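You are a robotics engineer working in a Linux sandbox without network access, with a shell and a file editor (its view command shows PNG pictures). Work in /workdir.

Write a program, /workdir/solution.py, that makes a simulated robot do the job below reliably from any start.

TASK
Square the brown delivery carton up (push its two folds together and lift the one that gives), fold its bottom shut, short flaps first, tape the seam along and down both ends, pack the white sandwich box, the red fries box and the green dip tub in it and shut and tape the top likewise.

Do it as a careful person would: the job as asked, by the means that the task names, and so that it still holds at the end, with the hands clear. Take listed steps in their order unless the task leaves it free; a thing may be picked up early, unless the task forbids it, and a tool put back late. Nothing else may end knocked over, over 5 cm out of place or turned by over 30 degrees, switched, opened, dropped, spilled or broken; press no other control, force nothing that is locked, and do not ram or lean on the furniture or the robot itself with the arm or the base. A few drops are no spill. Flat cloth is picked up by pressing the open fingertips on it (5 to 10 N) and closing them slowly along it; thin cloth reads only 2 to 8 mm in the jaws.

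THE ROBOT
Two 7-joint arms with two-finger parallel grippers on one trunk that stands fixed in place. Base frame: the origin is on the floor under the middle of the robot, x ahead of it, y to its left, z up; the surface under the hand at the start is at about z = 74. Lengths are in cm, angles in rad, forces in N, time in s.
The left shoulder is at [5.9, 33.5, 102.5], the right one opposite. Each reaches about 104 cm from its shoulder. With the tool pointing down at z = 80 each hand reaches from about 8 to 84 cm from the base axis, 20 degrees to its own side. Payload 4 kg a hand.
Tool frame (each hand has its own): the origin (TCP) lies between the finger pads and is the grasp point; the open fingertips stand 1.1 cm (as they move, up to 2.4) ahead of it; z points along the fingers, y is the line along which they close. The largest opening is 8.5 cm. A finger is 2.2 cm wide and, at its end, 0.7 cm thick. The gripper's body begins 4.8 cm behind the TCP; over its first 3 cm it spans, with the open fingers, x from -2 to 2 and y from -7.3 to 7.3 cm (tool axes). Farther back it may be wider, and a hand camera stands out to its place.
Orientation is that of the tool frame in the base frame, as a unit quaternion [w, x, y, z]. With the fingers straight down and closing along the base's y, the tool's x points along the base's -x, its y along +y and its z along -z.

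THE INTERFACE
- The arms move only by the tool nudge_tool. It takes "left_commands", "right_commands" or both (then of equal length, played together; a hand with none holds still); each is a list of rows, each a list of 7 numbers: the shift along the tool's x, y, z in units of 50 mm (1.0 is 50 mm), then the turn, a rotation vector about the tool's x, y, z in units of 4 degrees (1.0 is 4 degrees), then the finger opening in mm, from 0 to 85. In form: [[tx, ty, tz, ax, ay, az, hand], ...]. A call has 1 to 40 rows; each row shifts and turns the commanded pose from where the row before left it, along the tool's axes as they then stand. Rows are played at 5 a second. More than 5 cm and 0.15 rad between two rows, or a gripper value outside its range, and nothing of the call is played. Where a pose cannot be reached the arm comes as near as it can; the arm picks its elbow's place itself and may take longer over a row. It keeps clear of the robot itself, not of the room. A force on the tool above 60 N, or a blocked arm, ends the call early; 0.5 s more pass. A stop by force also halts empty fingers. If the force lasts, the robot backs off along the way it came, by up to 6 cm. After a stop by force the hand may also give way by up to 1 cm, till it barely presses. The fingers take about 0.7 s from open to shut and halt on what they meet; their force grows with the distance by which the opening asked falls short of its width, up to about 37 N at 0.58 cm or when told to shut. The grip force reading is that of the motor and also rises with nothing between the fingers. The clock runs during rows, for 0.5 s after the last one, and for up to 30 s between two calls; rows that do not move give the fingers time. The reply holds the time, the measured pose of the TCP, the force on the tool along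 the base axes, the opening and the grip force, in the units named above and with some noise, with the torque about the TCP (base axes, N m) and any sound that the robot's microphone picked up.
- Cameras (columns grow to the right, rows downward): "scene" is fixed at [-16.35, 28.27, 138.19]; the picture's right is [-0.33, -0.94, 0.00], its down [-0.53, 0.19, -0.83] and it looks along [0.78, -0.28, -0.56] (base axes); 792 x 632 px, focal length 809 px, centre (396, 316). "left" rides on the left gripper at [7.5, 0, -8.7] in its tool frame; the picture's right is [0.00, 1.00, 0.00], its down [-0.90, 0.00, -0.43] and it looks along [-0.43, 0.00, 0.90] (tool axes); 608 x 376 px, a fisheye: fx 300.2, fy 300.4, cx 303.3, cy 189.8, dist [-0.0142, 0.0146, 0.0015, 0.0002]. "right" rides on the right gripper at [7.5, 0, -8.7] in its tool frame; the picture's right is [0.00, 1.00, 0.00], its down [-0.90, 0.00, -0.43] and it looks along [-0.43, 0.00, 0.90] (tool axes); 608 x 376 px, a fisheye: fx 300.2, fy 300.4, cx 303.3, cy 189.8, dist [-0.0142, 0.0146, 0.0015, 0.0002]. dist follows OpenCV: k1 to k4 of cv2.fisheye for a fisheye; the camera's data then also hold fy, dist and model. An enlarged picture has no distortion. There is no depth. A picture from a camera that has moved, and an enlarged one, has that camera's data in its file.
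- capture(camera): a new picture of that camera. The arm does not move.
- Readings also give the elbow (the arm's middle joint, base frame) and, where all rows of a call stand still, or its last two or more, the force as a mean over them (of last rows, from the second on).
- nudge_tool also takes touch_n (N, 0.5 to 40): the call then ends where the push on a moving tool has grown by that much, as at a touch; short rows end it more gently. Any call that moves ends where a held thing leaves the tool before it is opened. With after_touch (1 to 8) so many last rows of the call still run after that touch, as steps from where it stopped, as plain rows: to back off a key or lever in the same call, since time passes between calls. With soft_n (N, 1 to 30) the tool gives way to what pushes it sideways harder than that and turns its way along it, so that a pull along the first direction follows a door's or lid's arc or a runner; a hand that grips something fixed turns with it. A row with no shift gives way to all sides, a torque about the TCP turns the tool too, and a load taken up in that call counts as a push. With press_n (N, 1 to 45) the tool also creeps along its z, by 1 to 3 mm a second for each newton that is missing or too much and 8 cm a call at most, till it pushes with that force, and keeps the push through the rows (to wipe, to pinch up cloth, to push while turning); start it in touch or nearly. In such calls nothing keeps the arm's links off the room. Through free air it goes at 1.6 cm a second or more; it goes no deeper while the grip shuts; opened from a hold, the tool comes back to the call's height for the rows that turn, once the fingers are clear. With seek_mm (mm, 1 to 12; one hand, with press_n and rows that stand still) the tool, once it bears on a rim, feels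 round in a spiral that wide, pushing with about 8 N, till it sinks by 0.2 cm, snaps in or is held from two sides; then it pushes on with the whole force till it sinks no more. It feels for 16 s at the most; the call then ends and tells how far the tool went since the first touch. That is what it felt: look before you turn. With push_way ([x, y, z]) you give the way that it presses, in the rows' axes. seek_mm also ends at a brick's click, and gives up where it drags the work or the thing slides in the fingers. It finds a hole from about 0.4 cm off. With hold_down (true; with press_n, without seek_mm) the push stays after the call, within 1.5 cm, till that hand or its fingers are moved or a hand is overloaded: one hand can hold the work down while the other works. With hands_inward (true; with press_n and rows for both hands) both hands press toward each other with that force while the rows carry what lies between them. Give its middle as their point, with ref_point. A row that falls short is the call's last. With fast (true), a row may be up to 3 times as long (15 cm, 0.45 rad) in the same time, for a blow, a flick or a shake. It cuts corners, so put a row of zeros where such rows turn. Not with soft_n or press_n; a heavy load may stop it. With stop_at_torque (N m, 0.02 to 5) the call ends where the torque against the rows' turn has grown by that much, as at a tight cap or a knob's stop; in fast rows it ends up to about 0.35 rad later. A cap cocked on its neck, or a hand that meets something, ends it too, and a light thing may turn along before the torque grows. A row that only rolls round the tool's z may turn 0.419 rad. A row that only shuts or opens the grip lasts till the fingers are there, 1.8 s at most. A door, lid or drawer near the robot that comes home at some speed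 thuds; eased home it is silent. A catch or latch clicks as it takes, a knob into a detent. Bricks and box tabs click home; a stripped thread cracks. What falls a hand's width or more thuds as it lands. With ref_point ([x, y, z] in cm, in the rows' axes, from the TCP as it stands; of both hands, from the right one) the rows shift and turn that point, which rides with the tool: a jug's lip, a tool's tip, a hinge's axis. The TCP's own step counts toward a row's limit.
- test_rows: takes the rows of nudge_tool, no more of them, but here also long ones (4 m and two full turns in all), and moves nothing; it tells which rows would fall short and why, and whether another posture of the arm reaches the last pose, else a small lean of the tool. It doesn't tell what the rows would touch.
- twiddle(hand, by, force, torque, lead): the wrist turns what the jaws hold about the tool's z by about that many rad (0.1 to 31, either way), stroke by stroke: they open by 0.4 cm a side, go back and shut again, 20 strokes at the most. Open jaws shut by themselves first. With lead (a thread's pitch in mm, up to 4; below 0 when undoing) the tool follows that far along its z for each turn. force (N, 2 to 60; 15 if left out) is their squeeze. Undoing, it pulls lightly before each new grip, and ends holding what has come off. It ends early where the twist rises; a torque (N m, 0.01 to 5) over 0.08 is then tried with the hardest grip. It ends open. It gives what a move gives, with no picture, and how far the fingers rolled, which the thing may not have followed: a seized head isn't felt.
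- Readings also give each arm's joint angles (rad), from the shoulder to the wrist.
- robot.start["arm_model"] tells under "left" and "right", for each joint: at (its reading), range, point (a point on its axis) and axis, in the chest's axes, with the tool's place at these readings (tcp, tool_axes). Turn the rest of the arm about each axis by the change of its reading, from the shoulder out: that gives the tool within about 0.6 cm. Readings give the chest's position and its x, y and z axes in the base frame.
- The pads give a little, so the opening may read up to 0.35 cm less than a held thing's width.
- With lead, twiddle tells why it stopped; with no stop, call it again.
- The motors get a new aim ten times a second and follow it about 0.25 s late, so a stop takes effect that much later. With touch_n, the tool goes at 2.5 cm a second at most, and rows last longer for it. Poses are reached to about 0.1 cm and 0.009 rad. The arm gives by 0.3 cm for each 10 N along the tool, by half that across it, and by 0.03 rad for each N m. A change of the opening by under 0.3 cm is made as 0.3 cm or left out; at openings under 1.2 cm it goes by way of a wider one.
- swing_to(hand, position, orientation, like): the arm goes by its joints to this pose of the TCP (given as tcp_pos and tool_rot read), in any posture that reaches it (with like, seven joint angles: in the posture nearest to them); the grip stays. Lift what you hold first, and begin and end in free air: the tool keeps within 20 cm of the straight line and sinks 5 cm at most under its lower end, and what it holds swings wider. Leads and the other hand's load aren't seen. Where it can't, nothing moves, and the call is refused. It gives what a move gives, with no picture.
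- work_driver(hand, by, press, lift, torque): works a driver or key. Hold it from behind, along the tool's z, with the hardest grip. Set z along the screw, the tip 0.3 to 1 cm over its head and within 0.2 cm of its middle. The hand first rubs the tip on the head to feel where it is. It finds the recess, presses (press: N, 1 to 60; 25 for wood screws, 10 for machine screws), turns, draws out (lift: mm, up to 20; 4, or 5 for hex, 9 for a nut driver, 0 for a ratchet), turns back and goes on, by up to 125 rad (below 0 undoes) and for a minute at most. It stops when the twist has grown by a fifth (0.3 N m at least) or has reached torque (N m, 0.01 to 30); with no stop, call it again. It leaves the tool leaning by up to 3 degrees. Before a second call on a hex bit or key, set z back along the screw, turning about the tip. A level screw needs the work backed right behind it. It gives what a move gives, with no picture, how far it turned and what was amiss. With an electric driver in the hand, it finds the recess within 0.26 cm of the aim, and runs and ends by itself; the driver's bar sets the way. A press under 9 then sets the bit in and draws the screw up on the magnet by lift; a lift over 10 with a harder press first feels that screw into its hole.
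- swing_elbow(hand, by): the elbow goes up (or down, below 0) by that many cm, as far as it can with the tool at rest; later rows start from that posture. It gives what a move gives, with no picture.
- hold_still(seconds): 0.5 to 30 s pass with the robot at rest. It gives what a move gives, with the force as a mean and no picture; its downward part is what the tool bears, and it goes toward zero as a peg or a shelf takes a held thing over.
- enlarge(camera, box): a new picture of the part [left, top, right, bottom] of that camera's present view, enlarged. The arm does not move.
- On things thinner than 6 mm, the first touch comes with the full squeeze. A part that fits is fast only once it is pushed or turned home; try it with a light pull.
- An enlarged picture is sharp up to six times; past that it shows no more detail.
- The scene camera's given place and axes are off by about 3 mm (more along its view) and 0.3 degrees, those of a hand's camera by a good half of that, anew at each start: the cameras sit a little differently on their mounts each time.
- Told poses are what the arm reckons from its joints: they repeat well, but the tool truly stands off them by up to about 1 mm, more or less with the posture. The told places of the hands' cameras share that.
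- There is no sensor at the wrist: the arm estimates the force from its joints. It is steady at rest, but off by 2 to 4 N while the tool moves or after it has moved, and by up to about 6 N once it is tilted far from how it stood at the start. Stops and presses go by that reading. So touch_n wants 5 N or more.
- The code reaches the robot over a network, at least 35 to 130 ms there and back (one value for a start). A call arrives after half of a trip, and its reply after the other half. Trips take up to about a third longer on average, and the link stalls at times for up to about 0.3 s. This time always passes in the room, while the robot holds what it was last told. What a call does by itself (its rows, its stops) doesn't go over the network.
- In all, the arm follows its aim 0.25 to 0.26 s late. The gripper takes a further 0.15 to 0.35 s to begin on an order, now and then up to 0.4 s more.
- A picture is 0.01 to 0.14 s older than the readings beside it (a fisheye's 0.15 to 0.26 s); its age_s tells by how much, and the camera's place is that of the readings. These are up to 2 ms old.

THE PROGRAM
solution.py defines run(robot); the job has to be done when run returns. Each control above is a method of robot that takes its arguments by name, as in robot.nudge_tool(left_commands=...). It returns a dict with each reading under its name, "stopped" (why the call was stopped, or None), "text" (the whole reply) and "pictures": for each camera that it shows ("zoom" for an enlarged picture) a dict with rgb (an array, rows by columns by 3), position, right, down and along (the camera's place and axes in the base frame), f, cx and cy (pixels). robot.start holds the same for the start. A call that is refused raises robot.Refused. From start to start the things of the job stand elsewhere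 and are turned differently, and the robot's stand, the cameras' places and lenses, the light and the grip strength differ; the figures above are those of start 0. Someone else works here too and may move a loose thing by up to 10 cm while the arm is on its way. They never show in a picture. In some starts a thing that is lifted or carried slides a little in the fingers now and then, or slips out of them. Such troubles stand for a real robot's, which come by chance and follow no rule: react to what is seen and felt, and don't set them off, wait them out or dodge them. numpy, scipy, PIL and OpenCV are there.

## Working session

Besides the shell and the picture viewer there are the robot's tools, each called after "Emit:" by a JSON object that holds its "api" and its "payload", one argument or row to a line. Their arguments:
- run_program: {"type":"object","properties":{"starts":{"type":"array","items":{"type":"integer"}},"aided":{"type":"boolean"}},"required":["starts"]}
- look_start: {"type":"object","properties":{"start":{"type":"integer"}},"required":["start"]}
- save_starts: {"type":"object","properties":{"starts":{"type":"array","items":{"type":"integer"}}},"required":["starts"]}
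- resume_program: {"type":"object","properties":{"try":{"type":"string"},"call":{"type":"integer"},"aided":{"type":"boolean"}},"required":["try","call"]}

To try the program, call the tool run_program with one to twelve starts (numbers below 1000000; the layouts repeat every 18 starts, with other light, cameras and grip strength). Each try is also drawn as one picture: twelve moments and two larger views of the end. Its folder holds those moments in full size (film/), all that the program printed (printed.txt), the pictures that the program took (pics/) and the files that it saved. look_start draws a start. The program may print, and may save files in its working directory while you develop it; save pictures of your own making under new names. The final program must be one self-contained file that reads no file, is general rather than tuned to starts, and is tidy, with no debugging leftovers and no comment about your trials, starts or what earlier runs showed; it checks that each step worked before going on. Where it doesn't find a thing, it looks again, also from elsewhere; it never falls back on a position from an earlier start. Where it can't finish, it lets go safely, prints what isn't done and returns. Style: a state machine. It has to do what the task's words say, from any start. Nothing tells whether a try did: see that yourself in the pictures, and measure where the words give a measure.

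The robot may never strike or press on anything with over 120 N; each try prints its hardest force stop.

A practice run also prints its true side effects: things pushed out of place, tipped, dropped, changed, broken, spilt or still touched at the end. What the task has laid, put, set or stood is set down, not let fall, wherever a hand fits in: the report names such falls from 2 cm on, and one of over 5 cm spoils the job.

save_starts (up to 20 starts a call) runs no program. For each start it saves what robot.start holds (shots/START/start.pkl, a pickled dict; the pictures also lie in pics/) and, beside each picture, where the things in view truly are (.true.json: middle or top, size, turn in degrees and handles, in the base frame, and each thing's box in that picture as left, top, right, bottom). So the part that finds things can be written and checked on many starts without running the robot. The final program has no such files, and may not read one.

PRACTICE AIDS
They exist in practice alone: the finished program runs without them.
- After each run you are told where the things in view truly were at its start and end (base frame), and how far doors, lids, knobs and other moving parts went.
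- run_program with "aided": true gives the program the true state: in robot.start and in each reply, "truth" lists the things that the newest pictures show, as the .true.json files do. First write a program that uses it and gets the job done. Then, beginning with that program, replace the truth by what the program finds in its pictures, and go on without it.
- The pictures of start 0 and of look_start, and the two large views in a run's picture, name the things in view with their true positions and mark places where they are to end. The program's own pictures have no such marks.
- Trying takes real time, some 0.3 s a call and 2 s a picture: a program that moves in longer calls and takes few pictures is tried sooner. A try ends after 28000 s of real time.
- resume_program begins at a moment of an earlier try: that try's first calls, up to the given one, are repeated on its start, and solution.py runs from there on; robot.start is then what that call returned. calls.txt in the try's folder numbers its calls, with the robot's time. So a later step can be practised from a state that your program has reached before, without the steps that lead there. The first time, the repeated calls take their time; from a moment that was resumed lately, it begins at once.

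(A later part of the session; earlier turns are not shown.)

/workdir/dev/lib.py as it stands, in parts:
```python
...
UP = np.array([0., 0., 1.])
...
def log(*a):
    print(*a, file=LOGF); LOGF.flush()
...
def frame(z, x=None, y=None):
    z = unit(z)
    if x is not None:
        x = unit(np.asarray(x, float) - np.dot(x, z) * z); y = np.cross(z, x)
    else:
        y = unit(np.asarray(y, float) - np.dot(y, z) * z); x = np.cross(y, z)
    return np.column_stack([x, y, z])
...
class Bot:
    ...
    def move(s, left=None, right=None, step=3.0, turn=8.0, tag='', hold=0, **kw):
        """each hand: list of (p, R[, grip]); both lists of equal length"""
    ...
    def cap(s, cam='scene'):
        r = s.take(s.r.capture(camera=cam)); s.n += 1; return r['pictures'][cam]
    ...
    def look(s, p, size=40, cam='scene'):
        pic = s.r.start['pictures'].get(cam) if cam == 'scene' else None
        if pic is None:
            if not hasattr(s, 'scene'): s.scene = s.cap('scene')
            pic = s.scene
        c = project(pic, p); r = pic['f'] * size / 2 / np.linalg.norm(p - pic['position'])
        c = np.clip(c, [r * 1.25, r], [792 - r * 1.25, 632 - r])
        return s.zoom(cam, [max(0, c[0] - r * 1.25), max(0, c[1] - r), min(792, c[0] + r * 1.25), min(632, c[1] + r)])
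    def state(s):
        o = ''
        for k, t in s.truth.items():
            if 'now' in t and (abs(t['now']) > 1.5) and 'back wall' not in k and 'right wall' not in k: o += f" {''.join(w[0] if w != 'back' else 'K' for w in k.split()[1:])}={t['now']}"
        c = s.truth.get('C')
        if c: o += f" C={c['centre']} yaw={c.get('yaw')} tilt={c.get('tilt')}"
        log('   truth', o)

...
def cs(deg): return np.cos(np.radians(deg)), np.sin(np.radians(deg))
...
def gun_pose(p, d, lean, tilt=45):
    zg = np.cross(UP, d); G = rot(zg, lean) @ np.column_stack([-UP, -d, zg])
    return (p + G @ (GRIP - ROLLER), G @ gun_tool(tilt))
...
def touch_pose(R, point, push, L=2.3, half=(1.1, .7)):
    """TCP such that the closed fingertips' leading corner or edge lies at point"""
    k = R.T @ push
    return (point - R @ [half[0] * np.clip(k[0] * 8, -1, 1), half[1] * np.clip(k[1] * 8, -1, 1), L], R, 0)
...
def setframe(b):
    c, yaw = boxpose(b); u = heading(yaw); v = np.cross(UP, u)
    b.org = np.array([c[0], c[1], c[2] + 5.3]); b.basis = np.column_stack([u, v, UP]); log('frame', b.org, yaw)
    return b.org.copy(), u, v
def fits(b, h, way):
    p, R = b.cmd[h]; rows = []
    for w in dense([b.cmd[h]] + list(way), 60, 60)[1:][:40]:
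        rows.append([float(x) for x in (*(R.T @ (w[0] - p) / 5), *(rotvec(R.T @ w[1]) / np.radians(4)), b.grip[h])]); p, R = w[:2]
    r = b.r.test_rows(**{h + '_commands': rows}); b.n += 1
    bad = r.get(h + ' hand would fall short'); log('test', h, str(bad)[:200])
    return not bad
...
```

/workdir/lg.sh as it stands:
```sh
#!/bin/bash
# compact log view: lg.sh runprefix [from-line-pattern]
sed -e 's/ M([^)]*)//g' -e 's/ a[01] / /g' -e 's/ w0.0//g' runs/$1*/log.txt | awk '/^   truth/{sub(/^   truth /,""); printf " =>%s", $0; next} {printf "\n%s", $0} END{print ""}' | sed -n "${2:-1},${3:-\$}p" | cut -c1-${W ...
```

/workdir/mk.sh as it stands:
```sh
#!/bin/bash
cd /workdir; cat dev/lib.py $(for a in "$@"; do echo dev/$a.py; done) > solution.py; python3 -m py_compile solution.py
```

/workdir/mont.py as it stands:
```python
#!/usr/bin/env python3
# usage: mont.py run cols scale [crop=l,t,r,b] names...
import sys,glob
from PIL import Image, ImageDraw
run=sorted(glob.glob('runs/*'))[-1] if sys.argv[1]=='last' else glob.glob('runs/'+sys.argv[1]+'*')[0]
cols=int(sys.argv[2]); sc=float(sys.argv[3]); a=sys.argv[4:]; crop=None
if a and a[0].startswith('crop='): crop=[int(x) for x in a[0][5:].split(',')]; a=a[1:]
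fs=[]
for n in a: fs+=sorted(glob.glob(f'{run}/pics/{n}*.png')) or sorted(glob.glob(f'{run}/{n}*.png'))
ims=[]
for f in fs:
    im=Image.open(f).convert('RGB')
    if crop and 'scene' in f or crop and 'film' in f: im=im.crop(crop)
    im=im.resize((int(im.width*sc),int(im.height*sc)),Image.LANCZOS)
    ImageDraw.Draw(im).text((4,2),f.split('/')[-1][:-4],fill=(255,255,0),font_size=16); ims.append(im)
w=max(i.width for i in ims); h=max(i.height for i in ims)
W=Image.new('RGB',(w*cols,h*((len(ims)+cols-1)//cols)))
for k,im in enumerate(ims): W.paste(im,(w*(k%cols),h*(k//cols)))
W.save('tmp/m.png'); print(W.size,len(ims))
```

```bash
cd /workdir; cat dev/exp13.py; ./lg.sh 018 | tail -20; tail -5 runs/018_start12/calls.txt; ls runs/018_start12/pics; python3 -c "
import json
d=json.load(open('shots/12/pics/000_scene.true.json'))
print(json.dumps(d)[:5000])"
```

```text
def run(robot):
    b = Bot(robot); b.cap()
    c, u, v = setframe(b); b.grip = dict(left=85, right=0)
    for i in range(5):
        b.move(left=(b.cmd['left'][0] - .4 * UP, None), hold=3); b.state()
        if b.force('left')[2] > 21: break
    G = lambda x, h, lean: gun_pose(c + x * u + h * UP, -u, lean)
    way = [G(26, 8, -20), G(18, -4, -20), G(14, -4, -20), G(14, 1, -10), G(0, 1, 10), G(-14, 1, 50), G(-14, -5, 58)]
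    q, e = KIN['right'].ik(*way[0], [-.8, 1., -1.4, 1., -2., -1.2, -.3]); log(q, e, follow(KIN['right'], q, dense(way)), best_posture('right', way))
    chain(b, 'right', q, 3); fits(b, 'right', way)
    b.move(right=[G(17, -4, -20), G(14.6, -4, -20)], step=1.5, hold=3); b.look(c + 12 * u, 25); b.cap('right')

frame [ 59.9  -20.15  92.9 ] -71.78857063943856
[2]  |l p(-17.7 4.4 12.9) e(0.1 0.1 0.0) F(0.9 1.4 -2.0) w4.0
[3]  |r p(24.8 5.7 15.1) e(0.0 0.1 -0.1) F(-1.6 -1.7 0.4) w8.51
glide (np.float64(0.5127214991679281), array([-1.4 ,  0.51, -0.91,  1.81, -0.22,  0.36, -2.27]))
test right None
[5]  |r p(37.7 -15.8 9.1) e(0.0 0.1 -0.0) F(-4.4 -2.3 0.9) w8.51
   q [-0.911, 0.361, -0.185, 1.827, -0.953, 0.555, -1.651]
[6]  |r p(37.8 -15.8 -16.0) e(0.1 0.0 -0.1) F(-3.0 -3.3 0.9) w5.04
[8]  |r p(37.7 -15.8 -15.9) e(0.0 0.1 -0.0) F(-4.3 -2.5 1.1) w2.21
[9] wait |l p(-17.7 4.4 12.9) e(0.1 0.0 0.0) F(0.7 0.6 -1.3) w4.0 |r p(37.7 -15.8 -15.9) e(0.0 0.0 -0.0) F(-3.7 -2.0 1.3) w2.21
[10]  |r p(37.7 -15.8 11.9) e(0.0 0.0 -0.2) F(-2.0 -1.8 -1.4) w2.21
[11]  |l p(-2.8 -0.0 8.6) e(0.1 -0.0 0.0) F(0.3 -2.6 -1.0) w8.51
[12]  |l p(-2.7 -0.1 2.6) e(0.2 -0.1 1.0) F(3.2 -0.3 11.4) w8.79
[13]  |l p(-2.6 -0.1 1.2) e(0.2 -0.1 1.9) F(-0.5 -1.2 22.9) w8.79 => lbf=90.0 lw=89.9 Kbf=90.3 rbf=90.0 fbf=90.3 C=[51.7, -22.8, 87.6] yaw=-72.0 tilt=90
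glide (np.float64(0.5835792547833489), array([-0.75,  0.72, -0.27,  0.79, -0.62,  1.36,  0.78]))
test right row 9, 10 (row 9: the arm would meet the other arm; short by 17.8 cm and 0.454 rad; another posture of the arm reaches the last pose)
[15]  |r p(35.8 0.1 23.5) e(-0.0 0.1 -0.2) F(-3.5 -1.3 -3.1) w2.21
   q [-0.894, 0.791, -0.724, 0.773, -0.253, 1.293, 0.628]
[16]  |r p(24.5 -0.0 13.6) e(0.1 -0.0 -0.1) F(-1.9 -1.7 -2.4) w2.21
99 280.9 s test_rows
100 286.4 s nudge_tool
101 289.8 s nudge_tool
102 289.9 s enlarge
103 290.0 s capture
116_scene.json
116_scene.png
117_scene.json
117_scene.png
123_zoom.json
123_zoom.png
135_zoom.json
135_zoom.png
136_right.json
136_right.png
{"time_s": 0.0, "things": [{"name": "brown delivery carton", "centre": [58.5, -17.5, 74.2], "size": [24.0, 10.1, 0.4], "yaw": -90.0, "tilt": 0, "foot_top_z": [74.0, 74.3]}, {"name": "white sandwich box", "centre": [61.9, 16.9, 77.3], "size": [13.5, 5.6, 4.3], "yaw": 70.0, "tilt": 0, "foot_top_z": [75.2, 79.5], "box": [344, 139, 394, 209]}, {"name": "brown delivery carton inside", "top": [54.0, -17.5, 82.8], "size": [22.8, 15.8], "yaw": -90.0}, {"name": "red fries box", "centre": [70.8, 13.4, 77.2], "size": [10.5, 5.4, 4.0], "yaw": 65.0, "tilt": 0, "foot_top_z": [75.2, 79.2], "box": [404, 151, 451, 212]}, {"name": "green dip tub", "centre": [79.1, 10.1, 77.1], "size": [5.2, 5.2, 3.8], "yaw": 68.0, "tilt": 0, "foot_top_z": [75.2, 79.0], "box": [468, 169, 501, 205]}, {"name": "brown delivery carton back bottom flap", "centre": [49.1, -34.5, 75.2], "handles": [[45.6, -38.4, 75.2]], "moves": "turns", "axis": [0.0, -1.0, 0.0], "pivot": [53.4, -34.5, 75.2], "now": 0.0, "shut_open": [90.0, 0.0], "box": [281, 369, 379, 554]}, {"name": "brown delivery carton right bottom flap", "centre": [49.5, -38.0, 74.5], "handles":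 [[46.0, -35.3, 74.4]], "moves": "turns", "axis": [0.0, 1.0, -0.03], "pivot": [53.8, -38.0, 74.5], "now": -0.0, "shut_open": [90.0, 0.0], "box": [299, 541, 379, 556]}, {"name": "brown delivery carton back wall", "centre": [58.5, -34.5, 75.2], "moves": "turns", "axis": [-1.0, 0.0, 0.0], "pivot": [58.5, -46.5, 75.0], "now": 178.0, "shut_open": [90.0, 0.0], "box": [349, 356, 479, 544]}, {"name": "brown delivery carton front bottom flap", "centre": [49.1, -17.5, 74.2], "handles": [[45.6, -13.6, 74.2]], "moves": "turns", "axis": [0.0, 1.0, 0.0], "pivot": [53.4, -17.5, 74.2], "now": 0.0, "shut_open": [90.0, 0.0], "box": [274, 292, 349, 378]}, {"name": "brown delivery carton right wall", "centre": [58.5, -38.0, 74.5], "moves": "turns", "axis": [-1.0, 0.0, 0.0], "pivot": [58.5, -29.5, 74.3], "now": 2.0, "shut_open": [90.0, 0.0], "box": [383, 529, 474, 545]}, {"name": "brown delivery carton left bottom flap", "centre": [49.5, -14.0, 74.9], "handles": [[46.0, -16.7, 75.0]], "moves": "turns", "axis": [0.0, -1.0, 0.03], "pivot": [53.8, -14.0, 74.9], "now": 0.0, "shut_open": [90.0, 0.0], "box": [277, 283, 353, 375]}, {"name": "black order board", "centre": [70.3, 13.6, 74.6], "size": [18.0, 28.0, 1.2], "yaw": 68.0, "tilt": 0, "foot_top_z": [74.0, 75.2], "box": [327, 153, 515, 240]}, {"name": "brown delivery carton left wall", "centre": [58.5, -14.0, 74.9], "moves": "turns", "axis": [-1.0, 0.0, 0.0], "pivot": [58.5, -22.5, 75.0], "now": 2.0, "shut_open": [90.0, 0.0], "box": [337, 274, 427, 366]}, {"name": "brown delivery carton back top flap", "centre": [67.9, -34.5, 75.2], "handles": [[71.4, -34.5, 75.2]], "moves": "turns", "axis": [0.0, 1.0, 0.0], "pivot": [63.6, -34.5, 75.2], "now": 0.0, "shut_open": [90.0, 0.0], "box": [430, 350, 556, 524]}, {"name": "brown delivery carton right top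 flap", "centre": [67.5, -38.0, 74.5], "handles": [[71.0, -38.0, 74.5]], "moves": "turns", "axis": [0.0, -1.0, 0.03], "pivot": [63.2, -38.0, 74.5], "now": -0.0, "shut_open": [90.0, 0.0], "box": [478, 513, 552, 526]}, {"name": "brown delivery carton front top flap", "centre": [67.9, -17.5, 74.2], "handles": [[71.4, -17.5, 74.2]], "moves": "turns", "axis": [0.0, -1.0, 0.0], "pivot": [63.6, -17.5, 74.2], "now": 0.0, "shut_open": [90.0, 0.0], "box": [429, 270, 493, 358]}]}
```

```bash
cd /workdir; cat > dev/exp14.py <<'EOF'
def run(robot):
    b = Bot(robot); b.cap()
    c, u, v = setframe(b); b.grip = dict(left=85, right=0)
    log([k for k in b.truth])
    b.cmd['left'] = (b.cmd['left'][0] - 1.9 * UP, b.cmd['left'][1])
    G = lambda x, h, lean: gun_pose(c + x * u + h * UP, -u, lean)
    b.move(right=[G(13.6, -4, -20)], step=.5, hold=3)
    b.move(right=[G(13.0, -4, -20)], step=.3, hold=5); b.state(); b.look(c + 12 * u, 25)
    b.move(right=[G(13.0, 0, -20)], step=.5, hold=2); b.state(); b.look(c + 12 * u, 25)
    arc = [G(12.4 + .6 * cs(a)[0], .6 * cs(a)[1], -20 + a / 5) for a in (20, 40, 60, 90)]
    b.move(right=arc, step=.5, hold=2); b.state()
    b.move(right=[G(7, .6, 0)], step=.5, hold=2); b.state(); b.look(c + 12 * u, 25); b.cap('right'); b.cap('left')
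    log([(k, t) for k, t in b.truth.items() if 'tape' in k])
    log(b.last['text'])
EOF
./mk.sh exp14
```

```text
(no output)
```

Emit:
{"api": "resume_program", "payload": {
  "try": "018_start12",
  "call": 103,
  "aided": true
}}

```text
start 12: the program ran to its end; ended at 305 s after 12 calls; force stops 0; side effects: order carton back bottom is still touched; order carton front bottom is still touched; order gun is still touched; picture: runs/019_start12/film.png
truly, at the start (base frame, cm): brown delivery carton middle [58.5, -17.5, 74.2], turned -90.0 degrees; white sandwich box middle [61.9, 16.9, 77.3], turned 70.0 degrees; brown delivery carton inside top [54.0, -17.5, 82.8], turned -90.0 degrees; red fries box middle [70.8, 13.4, 77.2], turned 65.0 degrees; green dip tub middle [79.1, 10.1, 77.1], turned 68.0 degrees; brown delivery carton back bottom flap middle [49.1, -34.5, 75.2], turned to 0.0 degrees (shut 90.0, open 0.0); brown delivery carton right bottom flap middle [49.5, -38.0, 74.5], turned to -0.0 degrees (shut 90.0, open 0.0); brown delivery carton back wall middle [58.5, -34.5, 75.2], turned to 178.0 degrees (shut 90.0, open 0.0); brown delivery carton front bottom flap middle [49.1, -17.5, 74.2], turned to 0.0 degrees (shut 90.0, open 0.0); brown delivery carton right wall middle [58.5, -38.0, 74.5], turned to 2.0 degrees (shut 90.0, open 0.0); brown delivery carton left bottom flap middle [49.5, -14.0, 74.9], turned to 0.0 degrees (shut 90.0, open 0.0); black order board middle [70.3, 13.6, 74.6], turned 68.0 degrees; brown delivery carton left wall middle [58.5, -14.0, 74.9], turned to 2.0 degrees (shut 90.0, open 0.0); brown delivery carton back top flap middle [67.9, -34.5, 75.2], turned to 0.0 degrees (shut 90.0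, open 0.0); brown delivery carton right top flap middle [67.5, -38.0, 74.5], turned to -0.0 degrees (shut 90.0, open 0.0); brown delivery carton front top flap middle [67.9, -17.5, 74.2], turned to 0.0 degrees (shut 90.0, open 0.0)
truly, at the end (base frame, cm): brown delivery carton middle [51.7, -22.8, 87.6], turned -72.0 degrees; white sandwich box middle [62.0, 17.1, 77.3], turned 70.0 degrees; brown delivery carton inside top [59.9, -20.1, 92.1], turned -72.0 degrees; red fries box middle [70.8, 13.4, 77.2], turned 65.0 degrees; green dip tub middle [79.1, 10.1, 77.1], turned 68.0 degrees; brown delivery carton front bottom flap middle [55.8, -21.5, 92.7], turned to 90.3 degrees (shut 90.0, open 0.0); brown delivery carton back bottom flap middle [64.1, -18.8, 92.7], turned to 90.3 degrees (shut 90.0, open 0.0); brown delivery carton left bottom flap middle [57.5, -12.7, 92.3], turned to 90.0 degrees (shut 90.0, open 0.0); red tape gun middle [63.7, -31.3, 108.2], turned 39.0 degrees; brown delivery carton right bottom flap middle [62.4, -27.6, 92.3], turned to 90.0 degrees (shut 90.0, open 0.0); brown delivery carton back wall middle [68.2, -17.5, 87.6], turned to 90.1 degrees (shut 90.0, open 0.0); brown delivery carton left wall middle [56.2, -8.5, 87.6], turned to 89.9 degrees (shut 90.0, open 0.0); brown delivery carton right wall middle [63.7, -31.7, 87.6], turned to 89.9 degrees (shut 90.0, open 0.0); brown delivery carton front top flap middle [51.7, -22.8, 78.3], turned to 0.7 degrees (shut 90.0, open 0.0); brown delivery carton back top flap middle [68.2, -17.5, 78.3], turned to 0.5 degrees (shut 90.0, open 0.0); brown delivery carton right top flap middle [63.7, -31.7, 78.6], turned to -0.0 degrees (shut 90.0, open 0.0)
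truly, parts that move: brown delivery carton back bottom flap turns from 90 (shut) to 0 (open) degrees: 0 at the start, 0 to 90.3 on the way, 90.3 at the end; brown delivery carton right bottom flap turns from 90 (shut) to 0 (open) degrees: -0 at the start, -0 to 90 on the way, 90 at the end; brown delivery carton back wall turns from 90 (shut) to 0 (open) degrees: 178 at the start, 90.1 to 178 on the way, 90.1 at the end; brown delivery carton front bottom flap turns from 90 (shut) to 0 (open) degrees: 0 at the start, 0 to 90.3 on the way, 90.3 at the end; brown delivery carton right wall turns from 90 (shut) to 0 (open) degrees: 2 at the start, 2 to 89.9 on the way, 89.9 at the end; brown delivery carton left bottom flap turns from 90 (shut) to 0 (open) degrees: 0 at the start, 0 to 90 on the way, 90 at the end; brown delivery carton left wall turns from 90 (shut) to 0 (open) degrees: 2 at the start, 2 to 89.9 on the way, 89.9 at the end; brown delivery carton back top flap turns from 90 (shut) to 0 (open) degrees: 0 at the start, 0 to 0.6 on the way, 0.5 at the end
```

```bash
cd /workdir; W=400 ./lg.sh 019; ./mont.py 019 2 0.8 '*zoom' '*right' '*left'
```

```text
frame [ 59.95 -20.15  92.9 ] -72.01266534793855
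['C', 'white sandwich box', 'C inside', 'red fries box', 'green dip tub', 'C front bottom flap', 'C back bottom flap', 'C left bottom flap', 'red tape gun', 'C right bottom flap', 'C back wall', 'C left wall', 'C right wall', 'C left top flap', 'C front top flap', 'C back top flap', 'C right top flap']
[2]  |r p(23.4 0.0 13.7) e(-0.0 0.0 0.0) F(-2.0 -1.9 -3.6) w2.21
[3]  |r p(23.1 -0.0 13.8) e(0.2 -0.0 0.1) F(1.0 -0.3 -2.9) w2.21 => fbf=90.3 Kbf=90.3 lbf=90.0 rbf=90.0 lw=89.9 C=[51.7, -22.8, 87.6] yaw=-72.0 tilt=90
[6]  |r p(23.0 0.0 17.9) e(0.1 0.0 0.2) F(1.8 -0.7 -1.5) w2.21 => fbf=90.3 Kbf=90.3 lbf=90.0 rbf=90.0 lw=89.9 C=[51.7, -22.8, 87.6] yaw=-72.0 tilt=90
[8]  |r p(16.4 -0.1 20.5) e(0.1 -0.1 0.0) F(-0.9 -1.5 -1.0) w2.21
   + ['heard: rip'] => fbf=90.3 Kbf=90.3 lbf=90.0 rbf=90.0 lw=89.9 C=[51.7, -22.8, 87.6] yaw=-72.0 tilt=90
[9]  |r p(10.0 0.0 21.1) e(-0.2 0.0 0.5) F(-0.9 -1.9 3.7) w2.21
   + ['heard: rip, rip'] => fbf=90.3 Kbf=90.3 lbf=90.0 rbf=90.0 lw=89.9 C=[51.7, -22.8, 87.6] yaw=-72.0 tilt=90
[('red tape gun', {'name': 'red tape gun', 'centre': [63.7, -31.3, 108.2], 'size': [30.7, 12.5, 5.8], 'yaw': 38.0, 'tilt': 90, 'foot_top_z': [92.8, 123.5], 'handles': [[63.1, -29.7, 117.5]]})]
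time_s: 304.8
left_tcp_pos: [59.01, -17.69, 94.12]
left_tool_rot: [0.204, 0.758, -0.551, 0.283]
left_ft_force: [-1.1, -0.1, 22.8]
left_mean force: [-1.15, -0.16, 22.72]
left_moment: [0.07, 0.04, 0.75]
left_width: 8.79
left_finger_force: 0.9
left_joint angles: [0.049, 1.299, -1.578, 1.3, 1.398, 0.939, -0.131]
left_elbow: [46.4, 32.19, 114.39]
right_tcp_pos: [63.07, -29.69, 114.01]
right_tool_rot: [-0.062, 0.91, 0.146, 0.382]
right_ft_force: [-2.1, 0.3, 3.7]
right_mean force: [-2.04, 0.19, 3.7]
right_moment: [-0.04, -0.12, -0.55]
right_width: 2.21
right_finger_force: 23.6
right_joint angles: [-0.742, 0.216, -0.778, 1.681, -0.192, 0.557, 0.476]
right_elbow: [11.92, -39.31, 143.69]
right joints allow a turn about the tool's z of: [3.84, -3.665]
chest position: [-0.04, 0.03, 102.48]
chest axes: [[1.0, 0.0, 0.0005], [0.0, 1.0, -0.0001], [-0.0005, 0.0001, 1.0]]
heard: rip, rip
(1266, 1515) 6
```

View /workdir/tmp/m.png

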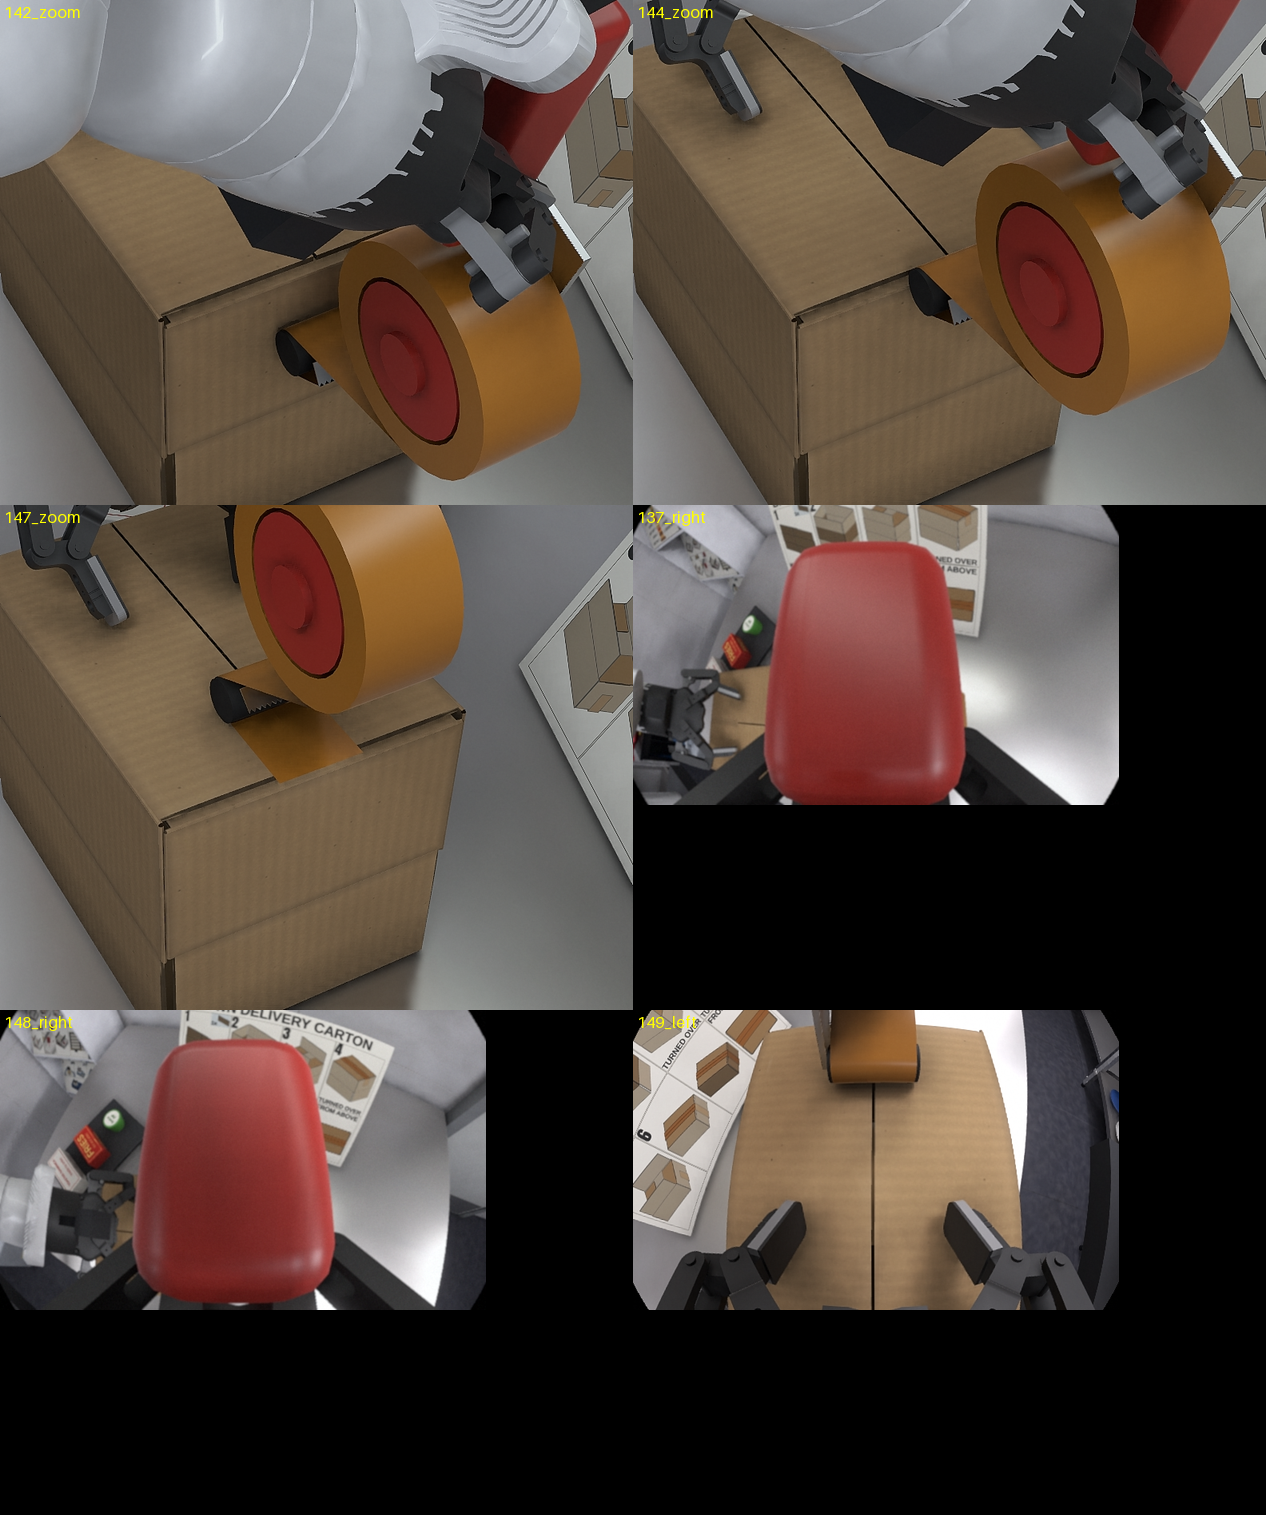

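```bash
cd /workdir; cat > dev/exp14.py <<'EOF'
def run(robot):
    b = Bot(robot); b.cap()
    c, u, v = setframe(b); b.grip = dict(left=85, right=0)
    b.cmd['left'] = (b.cmd['left'][0] - 1.9 * UP, b.cmd['left'][1])
    G = lambda x, h, lean: gun_pose(c + x * u + h * UP, -u, lean)
    for lean, x in ((-20, 12.6), (-20, 12.0), (-40, 13.0), (-40, 12.4), (-60, 13.0), (-60, 12.4)):
        log('--', lean, x)
        b.move(right=[G(15, -4, lean), G(15, -5, lean)], step=1.5)
        b.move(right=[G(x, -5, lean)], step=.4, hold=4)
        r = b.move(right=[G(x, -2, lean)], step=.5, hold=3); b.state()
        if 'rip' in r['text']: break
    b.move(right=[G(x, 0, lean)], step=.5, hold=2)
    arc = [G(12.4 + .6 * cs(a)[0], .6 * cs(a)[1], lean * (1 - a / 90)) for a in (20, 40, 60, 90)]
    b.move(right=arc, step=.5, hold=2); b.state()
    b.move(right=[G(7, .6, 0)], step=.5, hold=2); b.state(); b.look(c + 12 * u, 25)
EOF
./mk.sh exp14
```

```text
(no output)
```

Emit:
{"api": "resume_program", "payload": {
  "try": "018_start12",
  "call": 103,
  "aided": true
}}

```text
start 12: the program ran to its end; ended at 306 s after 9 calls; force stops 0; side effects: order carton back bottom is still touched; order carton front bottom is still touched; order gun is still touched; picture: runs/020_start12/film.png
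truly, at the start (base frame, cm): brown delivery carton middle [58.5, -17.5, 74.2], turned -90.0 degrees; white sandwich box middle [61.9, 16.9, 77.3], turned 70.0 degrees; brown delivery carton inside top [54.0, -17.5, 82.8], turned -90.0 degrees; red fries box middle [70.8, 13.4, 77.2], turned 65.0 degrees; green dip tub middle [79.1, 10.1, 77.1], turned 68.0 degrees; brown delivery carton back bottom flap middle [49.1, -34.5, 75.2], turned to 0.0 degrees (shut 90.0, open 0.0); brown delivery carton right bottom flap middle [49.5, -38.0, 74.5], turned to -0.0 degrees (shut 90.0, open 0.0); brown delivery carton back wall middle [58.5, -34.5, 75.2], turned to 178.0 degrees (shut 90.0, open 0.0); brown delivery carton front bottom flap middle [49.1, -17.5, 74.2], turned to 0.0 degrees (shut 90.0, open 0.0); brown delivery carton right wall middle [58.5, -38.0, 74.5], turned to 2.0 degrees (shut 90.0, open 0.0); brown delivery carton left bottom flap middle [49.5, -14.0, 74.9], turned to 0.0 degrees (shut 90.0, open 0.0); black order board middle [70.3, 13.6, 74.6], turned 68.0 degrees; brown delivery carton left wall middle [58.5, -14.0, 74.9], turned to 2.0 degrees (shut 90.0, open 0.0); brown delivery carton back top flap middle [67.9, -34.5, 75.2], turned to 0.0 degrees (shut 90.0, open 0.0); brown delivery carton right top flap middle [67.5, -38.0, 74.5], turned to -0.0 degrees (shut 90.0, open 0.0); brown delivery carton front top flap middle [67.9, -17.5, 74.2], turned to 0.0 degrees (shut 90.0, open 0.0)
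truly, at the end (base frame, cm): brown delivery carton middle [51.7, -22.8, 87.6], turned -72.0 degrees; white sandwich box middle [62.0, 17.1, 77.3], turned 70.0 degrees; brown delivery carton inside top [59.9, -20.1, 92.1], turned -72.0 degrees; red fries box middle [70.8, 13.4, 77.2], turned 65.0 degrees; green dip tub middle [79.1, 10.1, 77.1], turned 68.0 degrees; brown delivery carton front bottom flap middle [55.8, -21.5, 92.7], turned to 90.3 degrees (shut 90.0, open 0.0); brown delivery carton back bottom flap middle [64.1, -18.8, 92.7], turned to 90.3 degrees (shut 90.0, open 0.0); brown delivery carton left bottom flap middle [57.5, -12.7, 92.3], turned to 90.0 degrees (shut 90.0, open 0.0); red tape gun middle [63.7, -31.3, 108.2], turned 52.0 degrees; brown delivery carton right bottom flap middle [62.4, -27.6, 92.3], turned to 90.0 degrees (shut 90.0, open 0.0); brown delivery carton back wall middle [68.2, -17.5, 87.6], turned to 90.1 degrees (shut 90.0, open 0.0); brown delivery carton left wall middle [56.2, -8.5, 87.6], turned to 89.9 degrees (shut 90.0, open 0.0); brown delivery carton right wall middle [63.7, -31.7, 87.6], turned to 89.9 degrees (shut 90.0, open 0.0); brown delivery carton front top flap middle [51.7, -22.8, 78.3], turned to 0.7 degrees (shut 90.0, open 0.0); brown delivery carton back top flap middle [68.2, -17.5, 78.3], turned to 0.5 degrees (shut 90.0, open 0.0); brown delivery carton right top flap middle [63.7, -31.7, 78.6], turned to -0.0 degrees (shut 90.0, open 0.0)
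truly, parts that move: brown delivery carton back bottom flap turns from 90 (shut) to 0 (open) degrees: 0 at the start, 0 to 90.3 on the way, 90.3 at the end; brown delivery carton right bottom flap turns from 90 (shut) to 0 (open) degrees: -0 at the start, -0 to 90 on the way, 90 at the end; brown delivery carton back wall turns from 90 (shut) to 0 (open) degrees: 178 at the start, 90.1 to 178 on the way, 90.1 at the end; brown delivery carton front bottom flap turns from 90 (shut) to 0 (open) degrees: 0 at the start, 0 to 90.3 on the way, 90.3 at the end; brown delivery carton right wall turns from 90 (shut) to 0 (open) degrees: 2 at the start, 2 to 89.9 on the way, 89.9 at the end; brown delivery carton left bottom flap turns from 90 (shut) to 0 (open) degrees: 0 at the start, 0 to 90 on the way, 90 at the end; brown delivery carton left wall turns from 90 (shut) to 0 (open) degrees: 2 at the start, 2 to 89.9 on the way, 89.9 at the end; brown delivery carton back top flap turns from 90 (shut) to 0 (open) degrees: 0 at the start, 0 to 0.5 on the way, 0.5 at the end
```

```bash
cd /workdir; W=300 ./lg.sh 020 | sed 's/=>.*C=/C=/'; ./mont.py 020 2 0.8 '*zoom'
```

```text
frame [ 59.95 -20.15  92.9 ] -72.01266534793855
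-- -20 12.6
[2]  |r p(24.8 0.1 12.8) e(-0.0 0.1 0.1) F(-2.4 -1.1 -3.2) w2.21
[3]  |r p(22.8 -0.0 12.8) e(0.4 -0.0 0.1) a2 F(3.4 -0.0 -3.1) w2.21
   + ['heard: rip']
[4]  |r p(22.8 -0.1 15.7) e(0.4 -0.1 0.0) a2 F(3.1 -1.8 -4.8) w2.21
   + ['heard: rip'] C=[51.7, -22.8, 87.6] yaw=-72.0 tilt=90
[5]  |r p(22.8 -0.0 17.9) e(0.4 -0.0 0.2) F(2.9 -2.4 -1.1) w2.21
   + ['heard: rip']
[6]  |r p(15.6 0.0 20.7) e(-0.0 0.0 0.1) F(-1.0 -2.0 -2.1) w2.21
   + ['heard: rip'] C=[51.7, -22.8, 87.6] yaw=-72.0 tilt=90
[7]  |r p(10.0 0.0 21.1) e(-0.2 0.0 0.5) F(-1.5 -2.0 5.3) w2.21
   + ['heard: rip'] C=[51.7, -22.8, 87.6] yaw=-72.0 tilt=90
(1266, 505) 1
```

View /workdir/tmp/m.png

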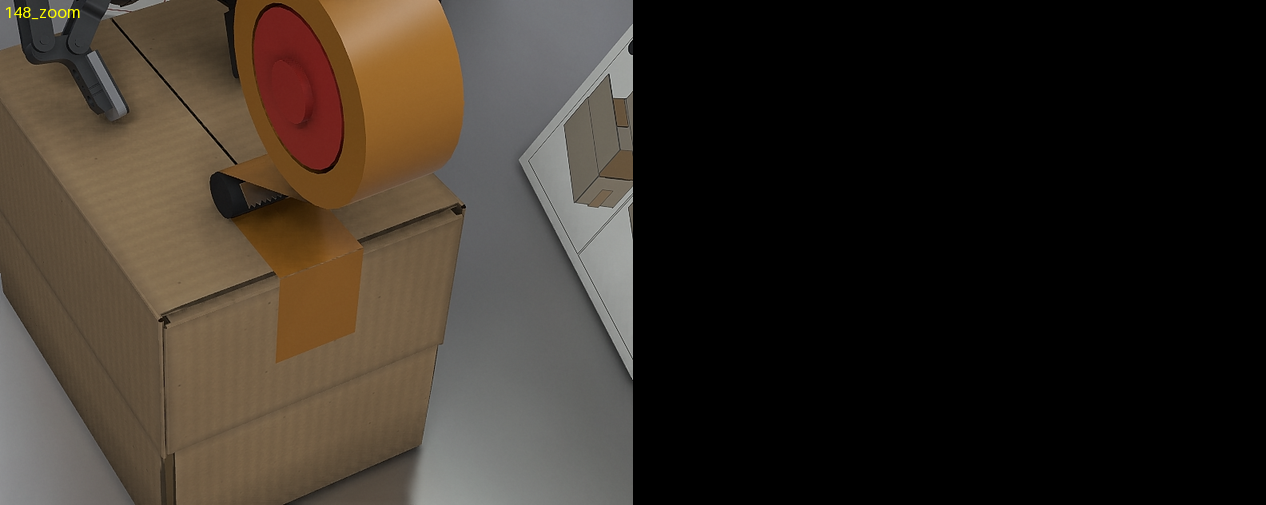

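```bash
cd /workdir; tail -2 runs/020_start12/calls.txt
cat > dev/exp15.py <<'EOF'
def run(robot):
    b = Bot(robot); b.cap()
    c, u, v = setframe(b); b.grip = dict(left=85, right=0)
    b.cmd['left'] = (b.cmd['left'][0] - 1.9 * UP, b.cmd['left'][1])
    G = lambda x, h, lean: gun_pose(c + x * u + h * UP, -u, lean)
    b.move(right=[G(7, .6, -5), G(2.5, .6, -10)], step=.8, hold=2); b.state()
    p0, R0 = b.cmd['left']
    b.move(left=[(p0 + 4 * UP, R0)], step=.7, hold=3); b.state(); b.look(c, 35)
    ce, se = cs(45); ch, sh = cs(28)
    z = -(ce * (-ch * u + sh * v) + se * UP); Rh = frame(z, x=UP)
    H = lambda h: touch_pose(Rh, c - 6 * u + 5.7 * v + h * UP, -UP)
    b.move(left=[(p0 + 5 * UP - 3 * u, R0, 0), H(3)]); b.move(left=[H(0), H(-1.5)], step=.5, hold=3); b.state()
    way = [G(0, .6, 0), G(-12.4, .6, 30)]
    arc = [G(-12.4 - .3 * cs(a)[1], .6 * cs(a)[0], 30 + a / 3) for a in (30, 60, 90)]
    fits(b, 'right', way + arc + [G(-12.7, -5, 60)])
    b.move(right=way, step=.8, hold=2); b.state(); b.look(c, 35)
    b.move(right=arc, step=.5, hold=2); b.state()
    b.move(right=G(-12.7, -5.5, 60), step=.5, hold=2); b.state(); b.look(c - 10 * u, 35); b.cap('left')
    for lean in (50, 42, 36, 30, 24):
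        r = b.move(right=G(-12.7, -5.5, lean), turn=2, hold=2); b.state()
    b.look(c - 10 * u, 35)
    b.move(right=G(-17, -5.5, 24), step=.5, hold=2); b.state(); b.look(c - 10 * u, 35); b.cap(); b.cap('left')
EOF
./mk.sh exp15
```

```text
111 305.6 s capture
112 305.7 s enlarge
```

Emit:
{"api": "resume_program", "payload": {
  "try": "020_start12",
  "call": 112,
  "aided": true
}}

```text
start 12: the program ran to its end; ended at 345 s after 24 calls; force stops 0; side effects: order carton back bottom is still touched; order gun is still touched; picture: runs/021_start12/film.png
truly, at the start (base frame, cm): brown delivery carton middle [58.5, -17.5, 74.2], turned -90.0 degrees; white sandwich box middle [61.9, 16.9, 77.3], turned 70.0 degrees; brown delivery carton inside top [54.0, -17.5, 82.8], turned -90.0 degrees; red fries box middle [70.8, 13.4, 77.2], turned 65.0 degrees; green dip tub middle [79.1, 10.1, 77.1], turned 68.0 degrees; brown delivery carton back bottom flap middle [49.1, -34.5, 75.2], turned to 0.0 degrees (shut 90.0, open 0.0); brown delivery carton right bottom flap middle [49.5, -38.0, 74.5], turned to -0.0 degrees (shut 90.0, open 0.0); brown delivery carton back wall middle [58.5, -34.5, 75.2], turned to 178.0 degrees (shut 90.0, open 0.0); brown delivery carton front bottom flap middle [49.1, -17.5, 74.2], turned to 0.0 degrees (shut 90.0, open 0.0); brown delivery carton right wall middle [58.5, -38.0, 74.5], turned to 2.0 degrees (shut 90.0, open 0.0); brown delivery carton left bottom flap middle [49.5, -14.0, 74.9], turned to 0.0 degrees (shut 90.0, open 0.0); black order board middle [70.3, 13.6, 74.6], turned 68.0 degrees; brown delivery carton left wall middle [58.5, -14.0, 74.9], turned to 2.0 degrees (shut 90.0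, open 0.0); brown delivery carton back top flap middle [67.9, -34.5, 75.2], turned to 0.0 degrees (shut 90.0, open 0.0); brown delivery carton right top flap middle [67.5, -38.0, 74.5], turned to -0.0 degrees (shut 90.0, open 0.0); brown delivery carton front top flap middle [67.9, -17.5, 74.2], turned to 0.0 degrees (shut 90.0, open 0.0)
truly, at the end (base frame, cm): brown delivery carton middle [51.7, -22.9, 87.6], turned -72.0 degrees; white sandwich box middle [62.0, 17.1, 77.3], turned 70.0 degrees; brown delivery carton inside top [60.0, -20.2, 92.1], turned -72.0 degrees; red fries box middle [70.8, 13.4, 77.2], turned 65.0 degrees; green dip tub middle [79.1, 10.1, 77.1], turned 68.0 degrees; brown delivery carton left bottom flap middle [57.5, -12.8, 92.3], turned to 90.0 degrees (shut 90.0, open 0.0); brown delivery carton back bottom flap middle [64.1, -18.9, 92.7], turned to 90.3 degrees (shut 90.0, open 0.0); red tape gun middle [54.3, -2.9, 102.1], turned -79.0 degrees; brown delivery carton back wall middle [68.2, -17.6, 87.6], turned to 90.1 degrees (shut 90.0, open 0.0); brown delivery carton left wall middle [56.2, -8.7, 87.6], turned to 89.9 degrees (shut 90.0, open 0.0); brown delivery carton front bottom flap middle [55.8, -21.6, 92.7], turned to 90.2 degrees (shut 90.0, open 0.0); brown delivery carton right bottom flap middle [62.4, -27.7, 92.3], turned to 90.0 degrees (shut 90.0, open 0.0); brown delivery carton left top flap middle [56.2, -8.7, 78.6], turned to -0.0 degrees (shut 90.0, open 0.0); brown delivery carton right wall middle [63.8, -31.8, 87.6], turned to 89.9 degrees (shut 90.0, open 0.0); brown delivery carton front top flap middle [51.8, -22.9, 78.3], turned to 0.7 degrees (shut 90.0, open 0.0); brown delivery carton right top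 flap middle [63.8, -31.8, 78.7], turned to -0.0 degrees (shut 90.0, open 0.0)
truly, parts that move: brown delivery carton back bottom flap turns from 90 (shut) to 0 (open) degrees: 0 at the start, 0 to 90.3 on the way, 90.3 at the end; brown delivery carton right bottom flap turns from 90 (shut) to 0 (open) degrees: -0 at the start, -0 to 90 on the way, 90 at the end; brown delivery carton back wall turns from 90 (shut) to 0 (open) degrees: 178 at the start, 90.1 to 178 on the way, 90.1 at the end; brown delivery carton front bottom flap turns from 90 (shut) to 0 (open) degrees: 0 at the start, 0 to 90.3 on the way, 90.2 at the end; brown delivery carton right wall turns from 90 (shut) to 0 (open) degrees: 2 at the start, 2 to 89.9 on the way, 89.9 at the end; brown delivery carton left bottom flap turns from 90 (shut) to 0 (open) degrees: 0 at the start, 0 to 90 on the way, 90 at the end; brown delivery carton left wall turns from 90 (shut) to 0 (open) degrees: 2 at the start, 2 to 89.9 on the way, 89.9 at the end; brown delivery carton back top flap turns from 90 (shut) to 0 (open) degrees: 0 at the start, 0 to 0.7 on the way, 0.6 at the end
```

```bash
cd /workdir; W=300 ./lg.sh 021 | sed 's/lbf=90.0//; s/rbf=90.0//; s/lw=89.9//; s/tilt=90//'; ./mont.py 021 3 0.7 '*zoom' '*left' '*scene'
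```

```text
frame [ 59.95 -20.1   92.9 ] -72.08523202922582
[2]  |r p(9.2 0.1 20.1) e(0.0 0.1 0.4) F(0.3 -3.2 9.7) w2.21
   + ['heard: rip'] => fbf=90.3 Kbf=90.3    C=[51.7, -22.8, 87.6] yaw=-72.0 
[3]  |l p(-2.7 -0.1 2.9) e(-0.1 -0.0 -0.4) F(-0.2 -1.4 -1.5) w8.51 STOP  row 6 (left hand): the held thing left the tool; the comman
   + ['heard: rip'] => fbf=90.3 Kbf=90.3    C=[51.7, -22.8, 87.6] yaw=-72.0 
[6]  |l p(-6.7 6.0 5.3) e(0.1 -0.0 -0.1) F(1.2 -0.6 0.0)
[7]  |l p(-6.8 6.1 2.4) e(-0.0 0.0 1.5) F(-1.5 -1.2 19.1) => fbf=90.2 Kbf=90.3    C=[51.7, -22.8, 87.6] yaw=-72.0 
test right None
[9]  |r p(-19.4 0.0 19.7) e(0.2 0.0 0.2) F(-3.3 -1.4 4.2) w2.24
   + ['heard: rip, rip, rip, rip'] => fbf=90.2 Kbf=90.3    C=[51.7, -22.8, 87.6] yaw=-72.0 
[11]  |r p(-28.7 -0.0 12.4) e(-0.3 -0.0 -0.4) a2 F(-8.4 -3.0 -2.5) w2.21
   + ['heard: rip'] => fbf=90.2 Kbf=90.3    C=[51.7, -22.8, 87.6] yaw=-72.0 
[12]  |r p(-28.7 0.0 6.9) e(-0.3 0.0 -0.3) a2 F(-6.9 -3.1 -2.5) w2.21
   + ['heard: rip'] => fbf=90.2 Kbf=90.3    C=[51.7, -22.8, 87.6] yaw=-72.0 
[15]  |r p(-26.1 -0.0 9.5) e(-0.2 -0.0 -0.3) F(-6.4 -0.2 -4.1) w2.21 => fbf=90.2 Kbf=90.3    C=[51.7, -22.8, 87.6] yaw=-72.0 
[16]  |r p(-23.9 -0.0 11.1) e(-0.2 -0.0 -0.4) F(-7.8 -1.3 -4.2) w2.21
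   + ['heard: snap'] => fbf=90.2 Kbf=90.3    C=[51.7, -22.8, 87.6] yaw=-72.0 
[17]  |r p(-22.4 -0.0 12.5) e(-0.5 -0.0 -0.0) a2 F(-9.2 -2.2 -0.6) w2.21 => fbf=90.2 Kbf=90.3    C=[51.7, -22.9, 87.6] yaw=-72.0 
[18]  |r p(-20.8 -0.2 13.5) e(-0.8 -0.2 0.1) a2 F(-13.5 -3.2 0.3) w2.24 => fbf=90.2 Kbf=90.3    C=[51.7, -22.9, 87.6] yaw=-72.0 
[19]  |r p(-18.9 -0.2 14.5) e(-1.0 -0.2 0.4) a3 F(-12.9 -3.9 2.1) w2.27 => fbf=90.2 Kbf=90.3    C=[51.8, -22.9, 87.6] yaw=-72.0 
[21]  |r p(-22.1 0.1 13.9) e(0.1 0.1 -0.2) F(-1.7 -2.5 -2.8) w2.24 => fbf=90.2 Kbf=90.3    C=[51.7, -22.9, 87.6] yaw=-72.0 
(1662, 1768) 11
```

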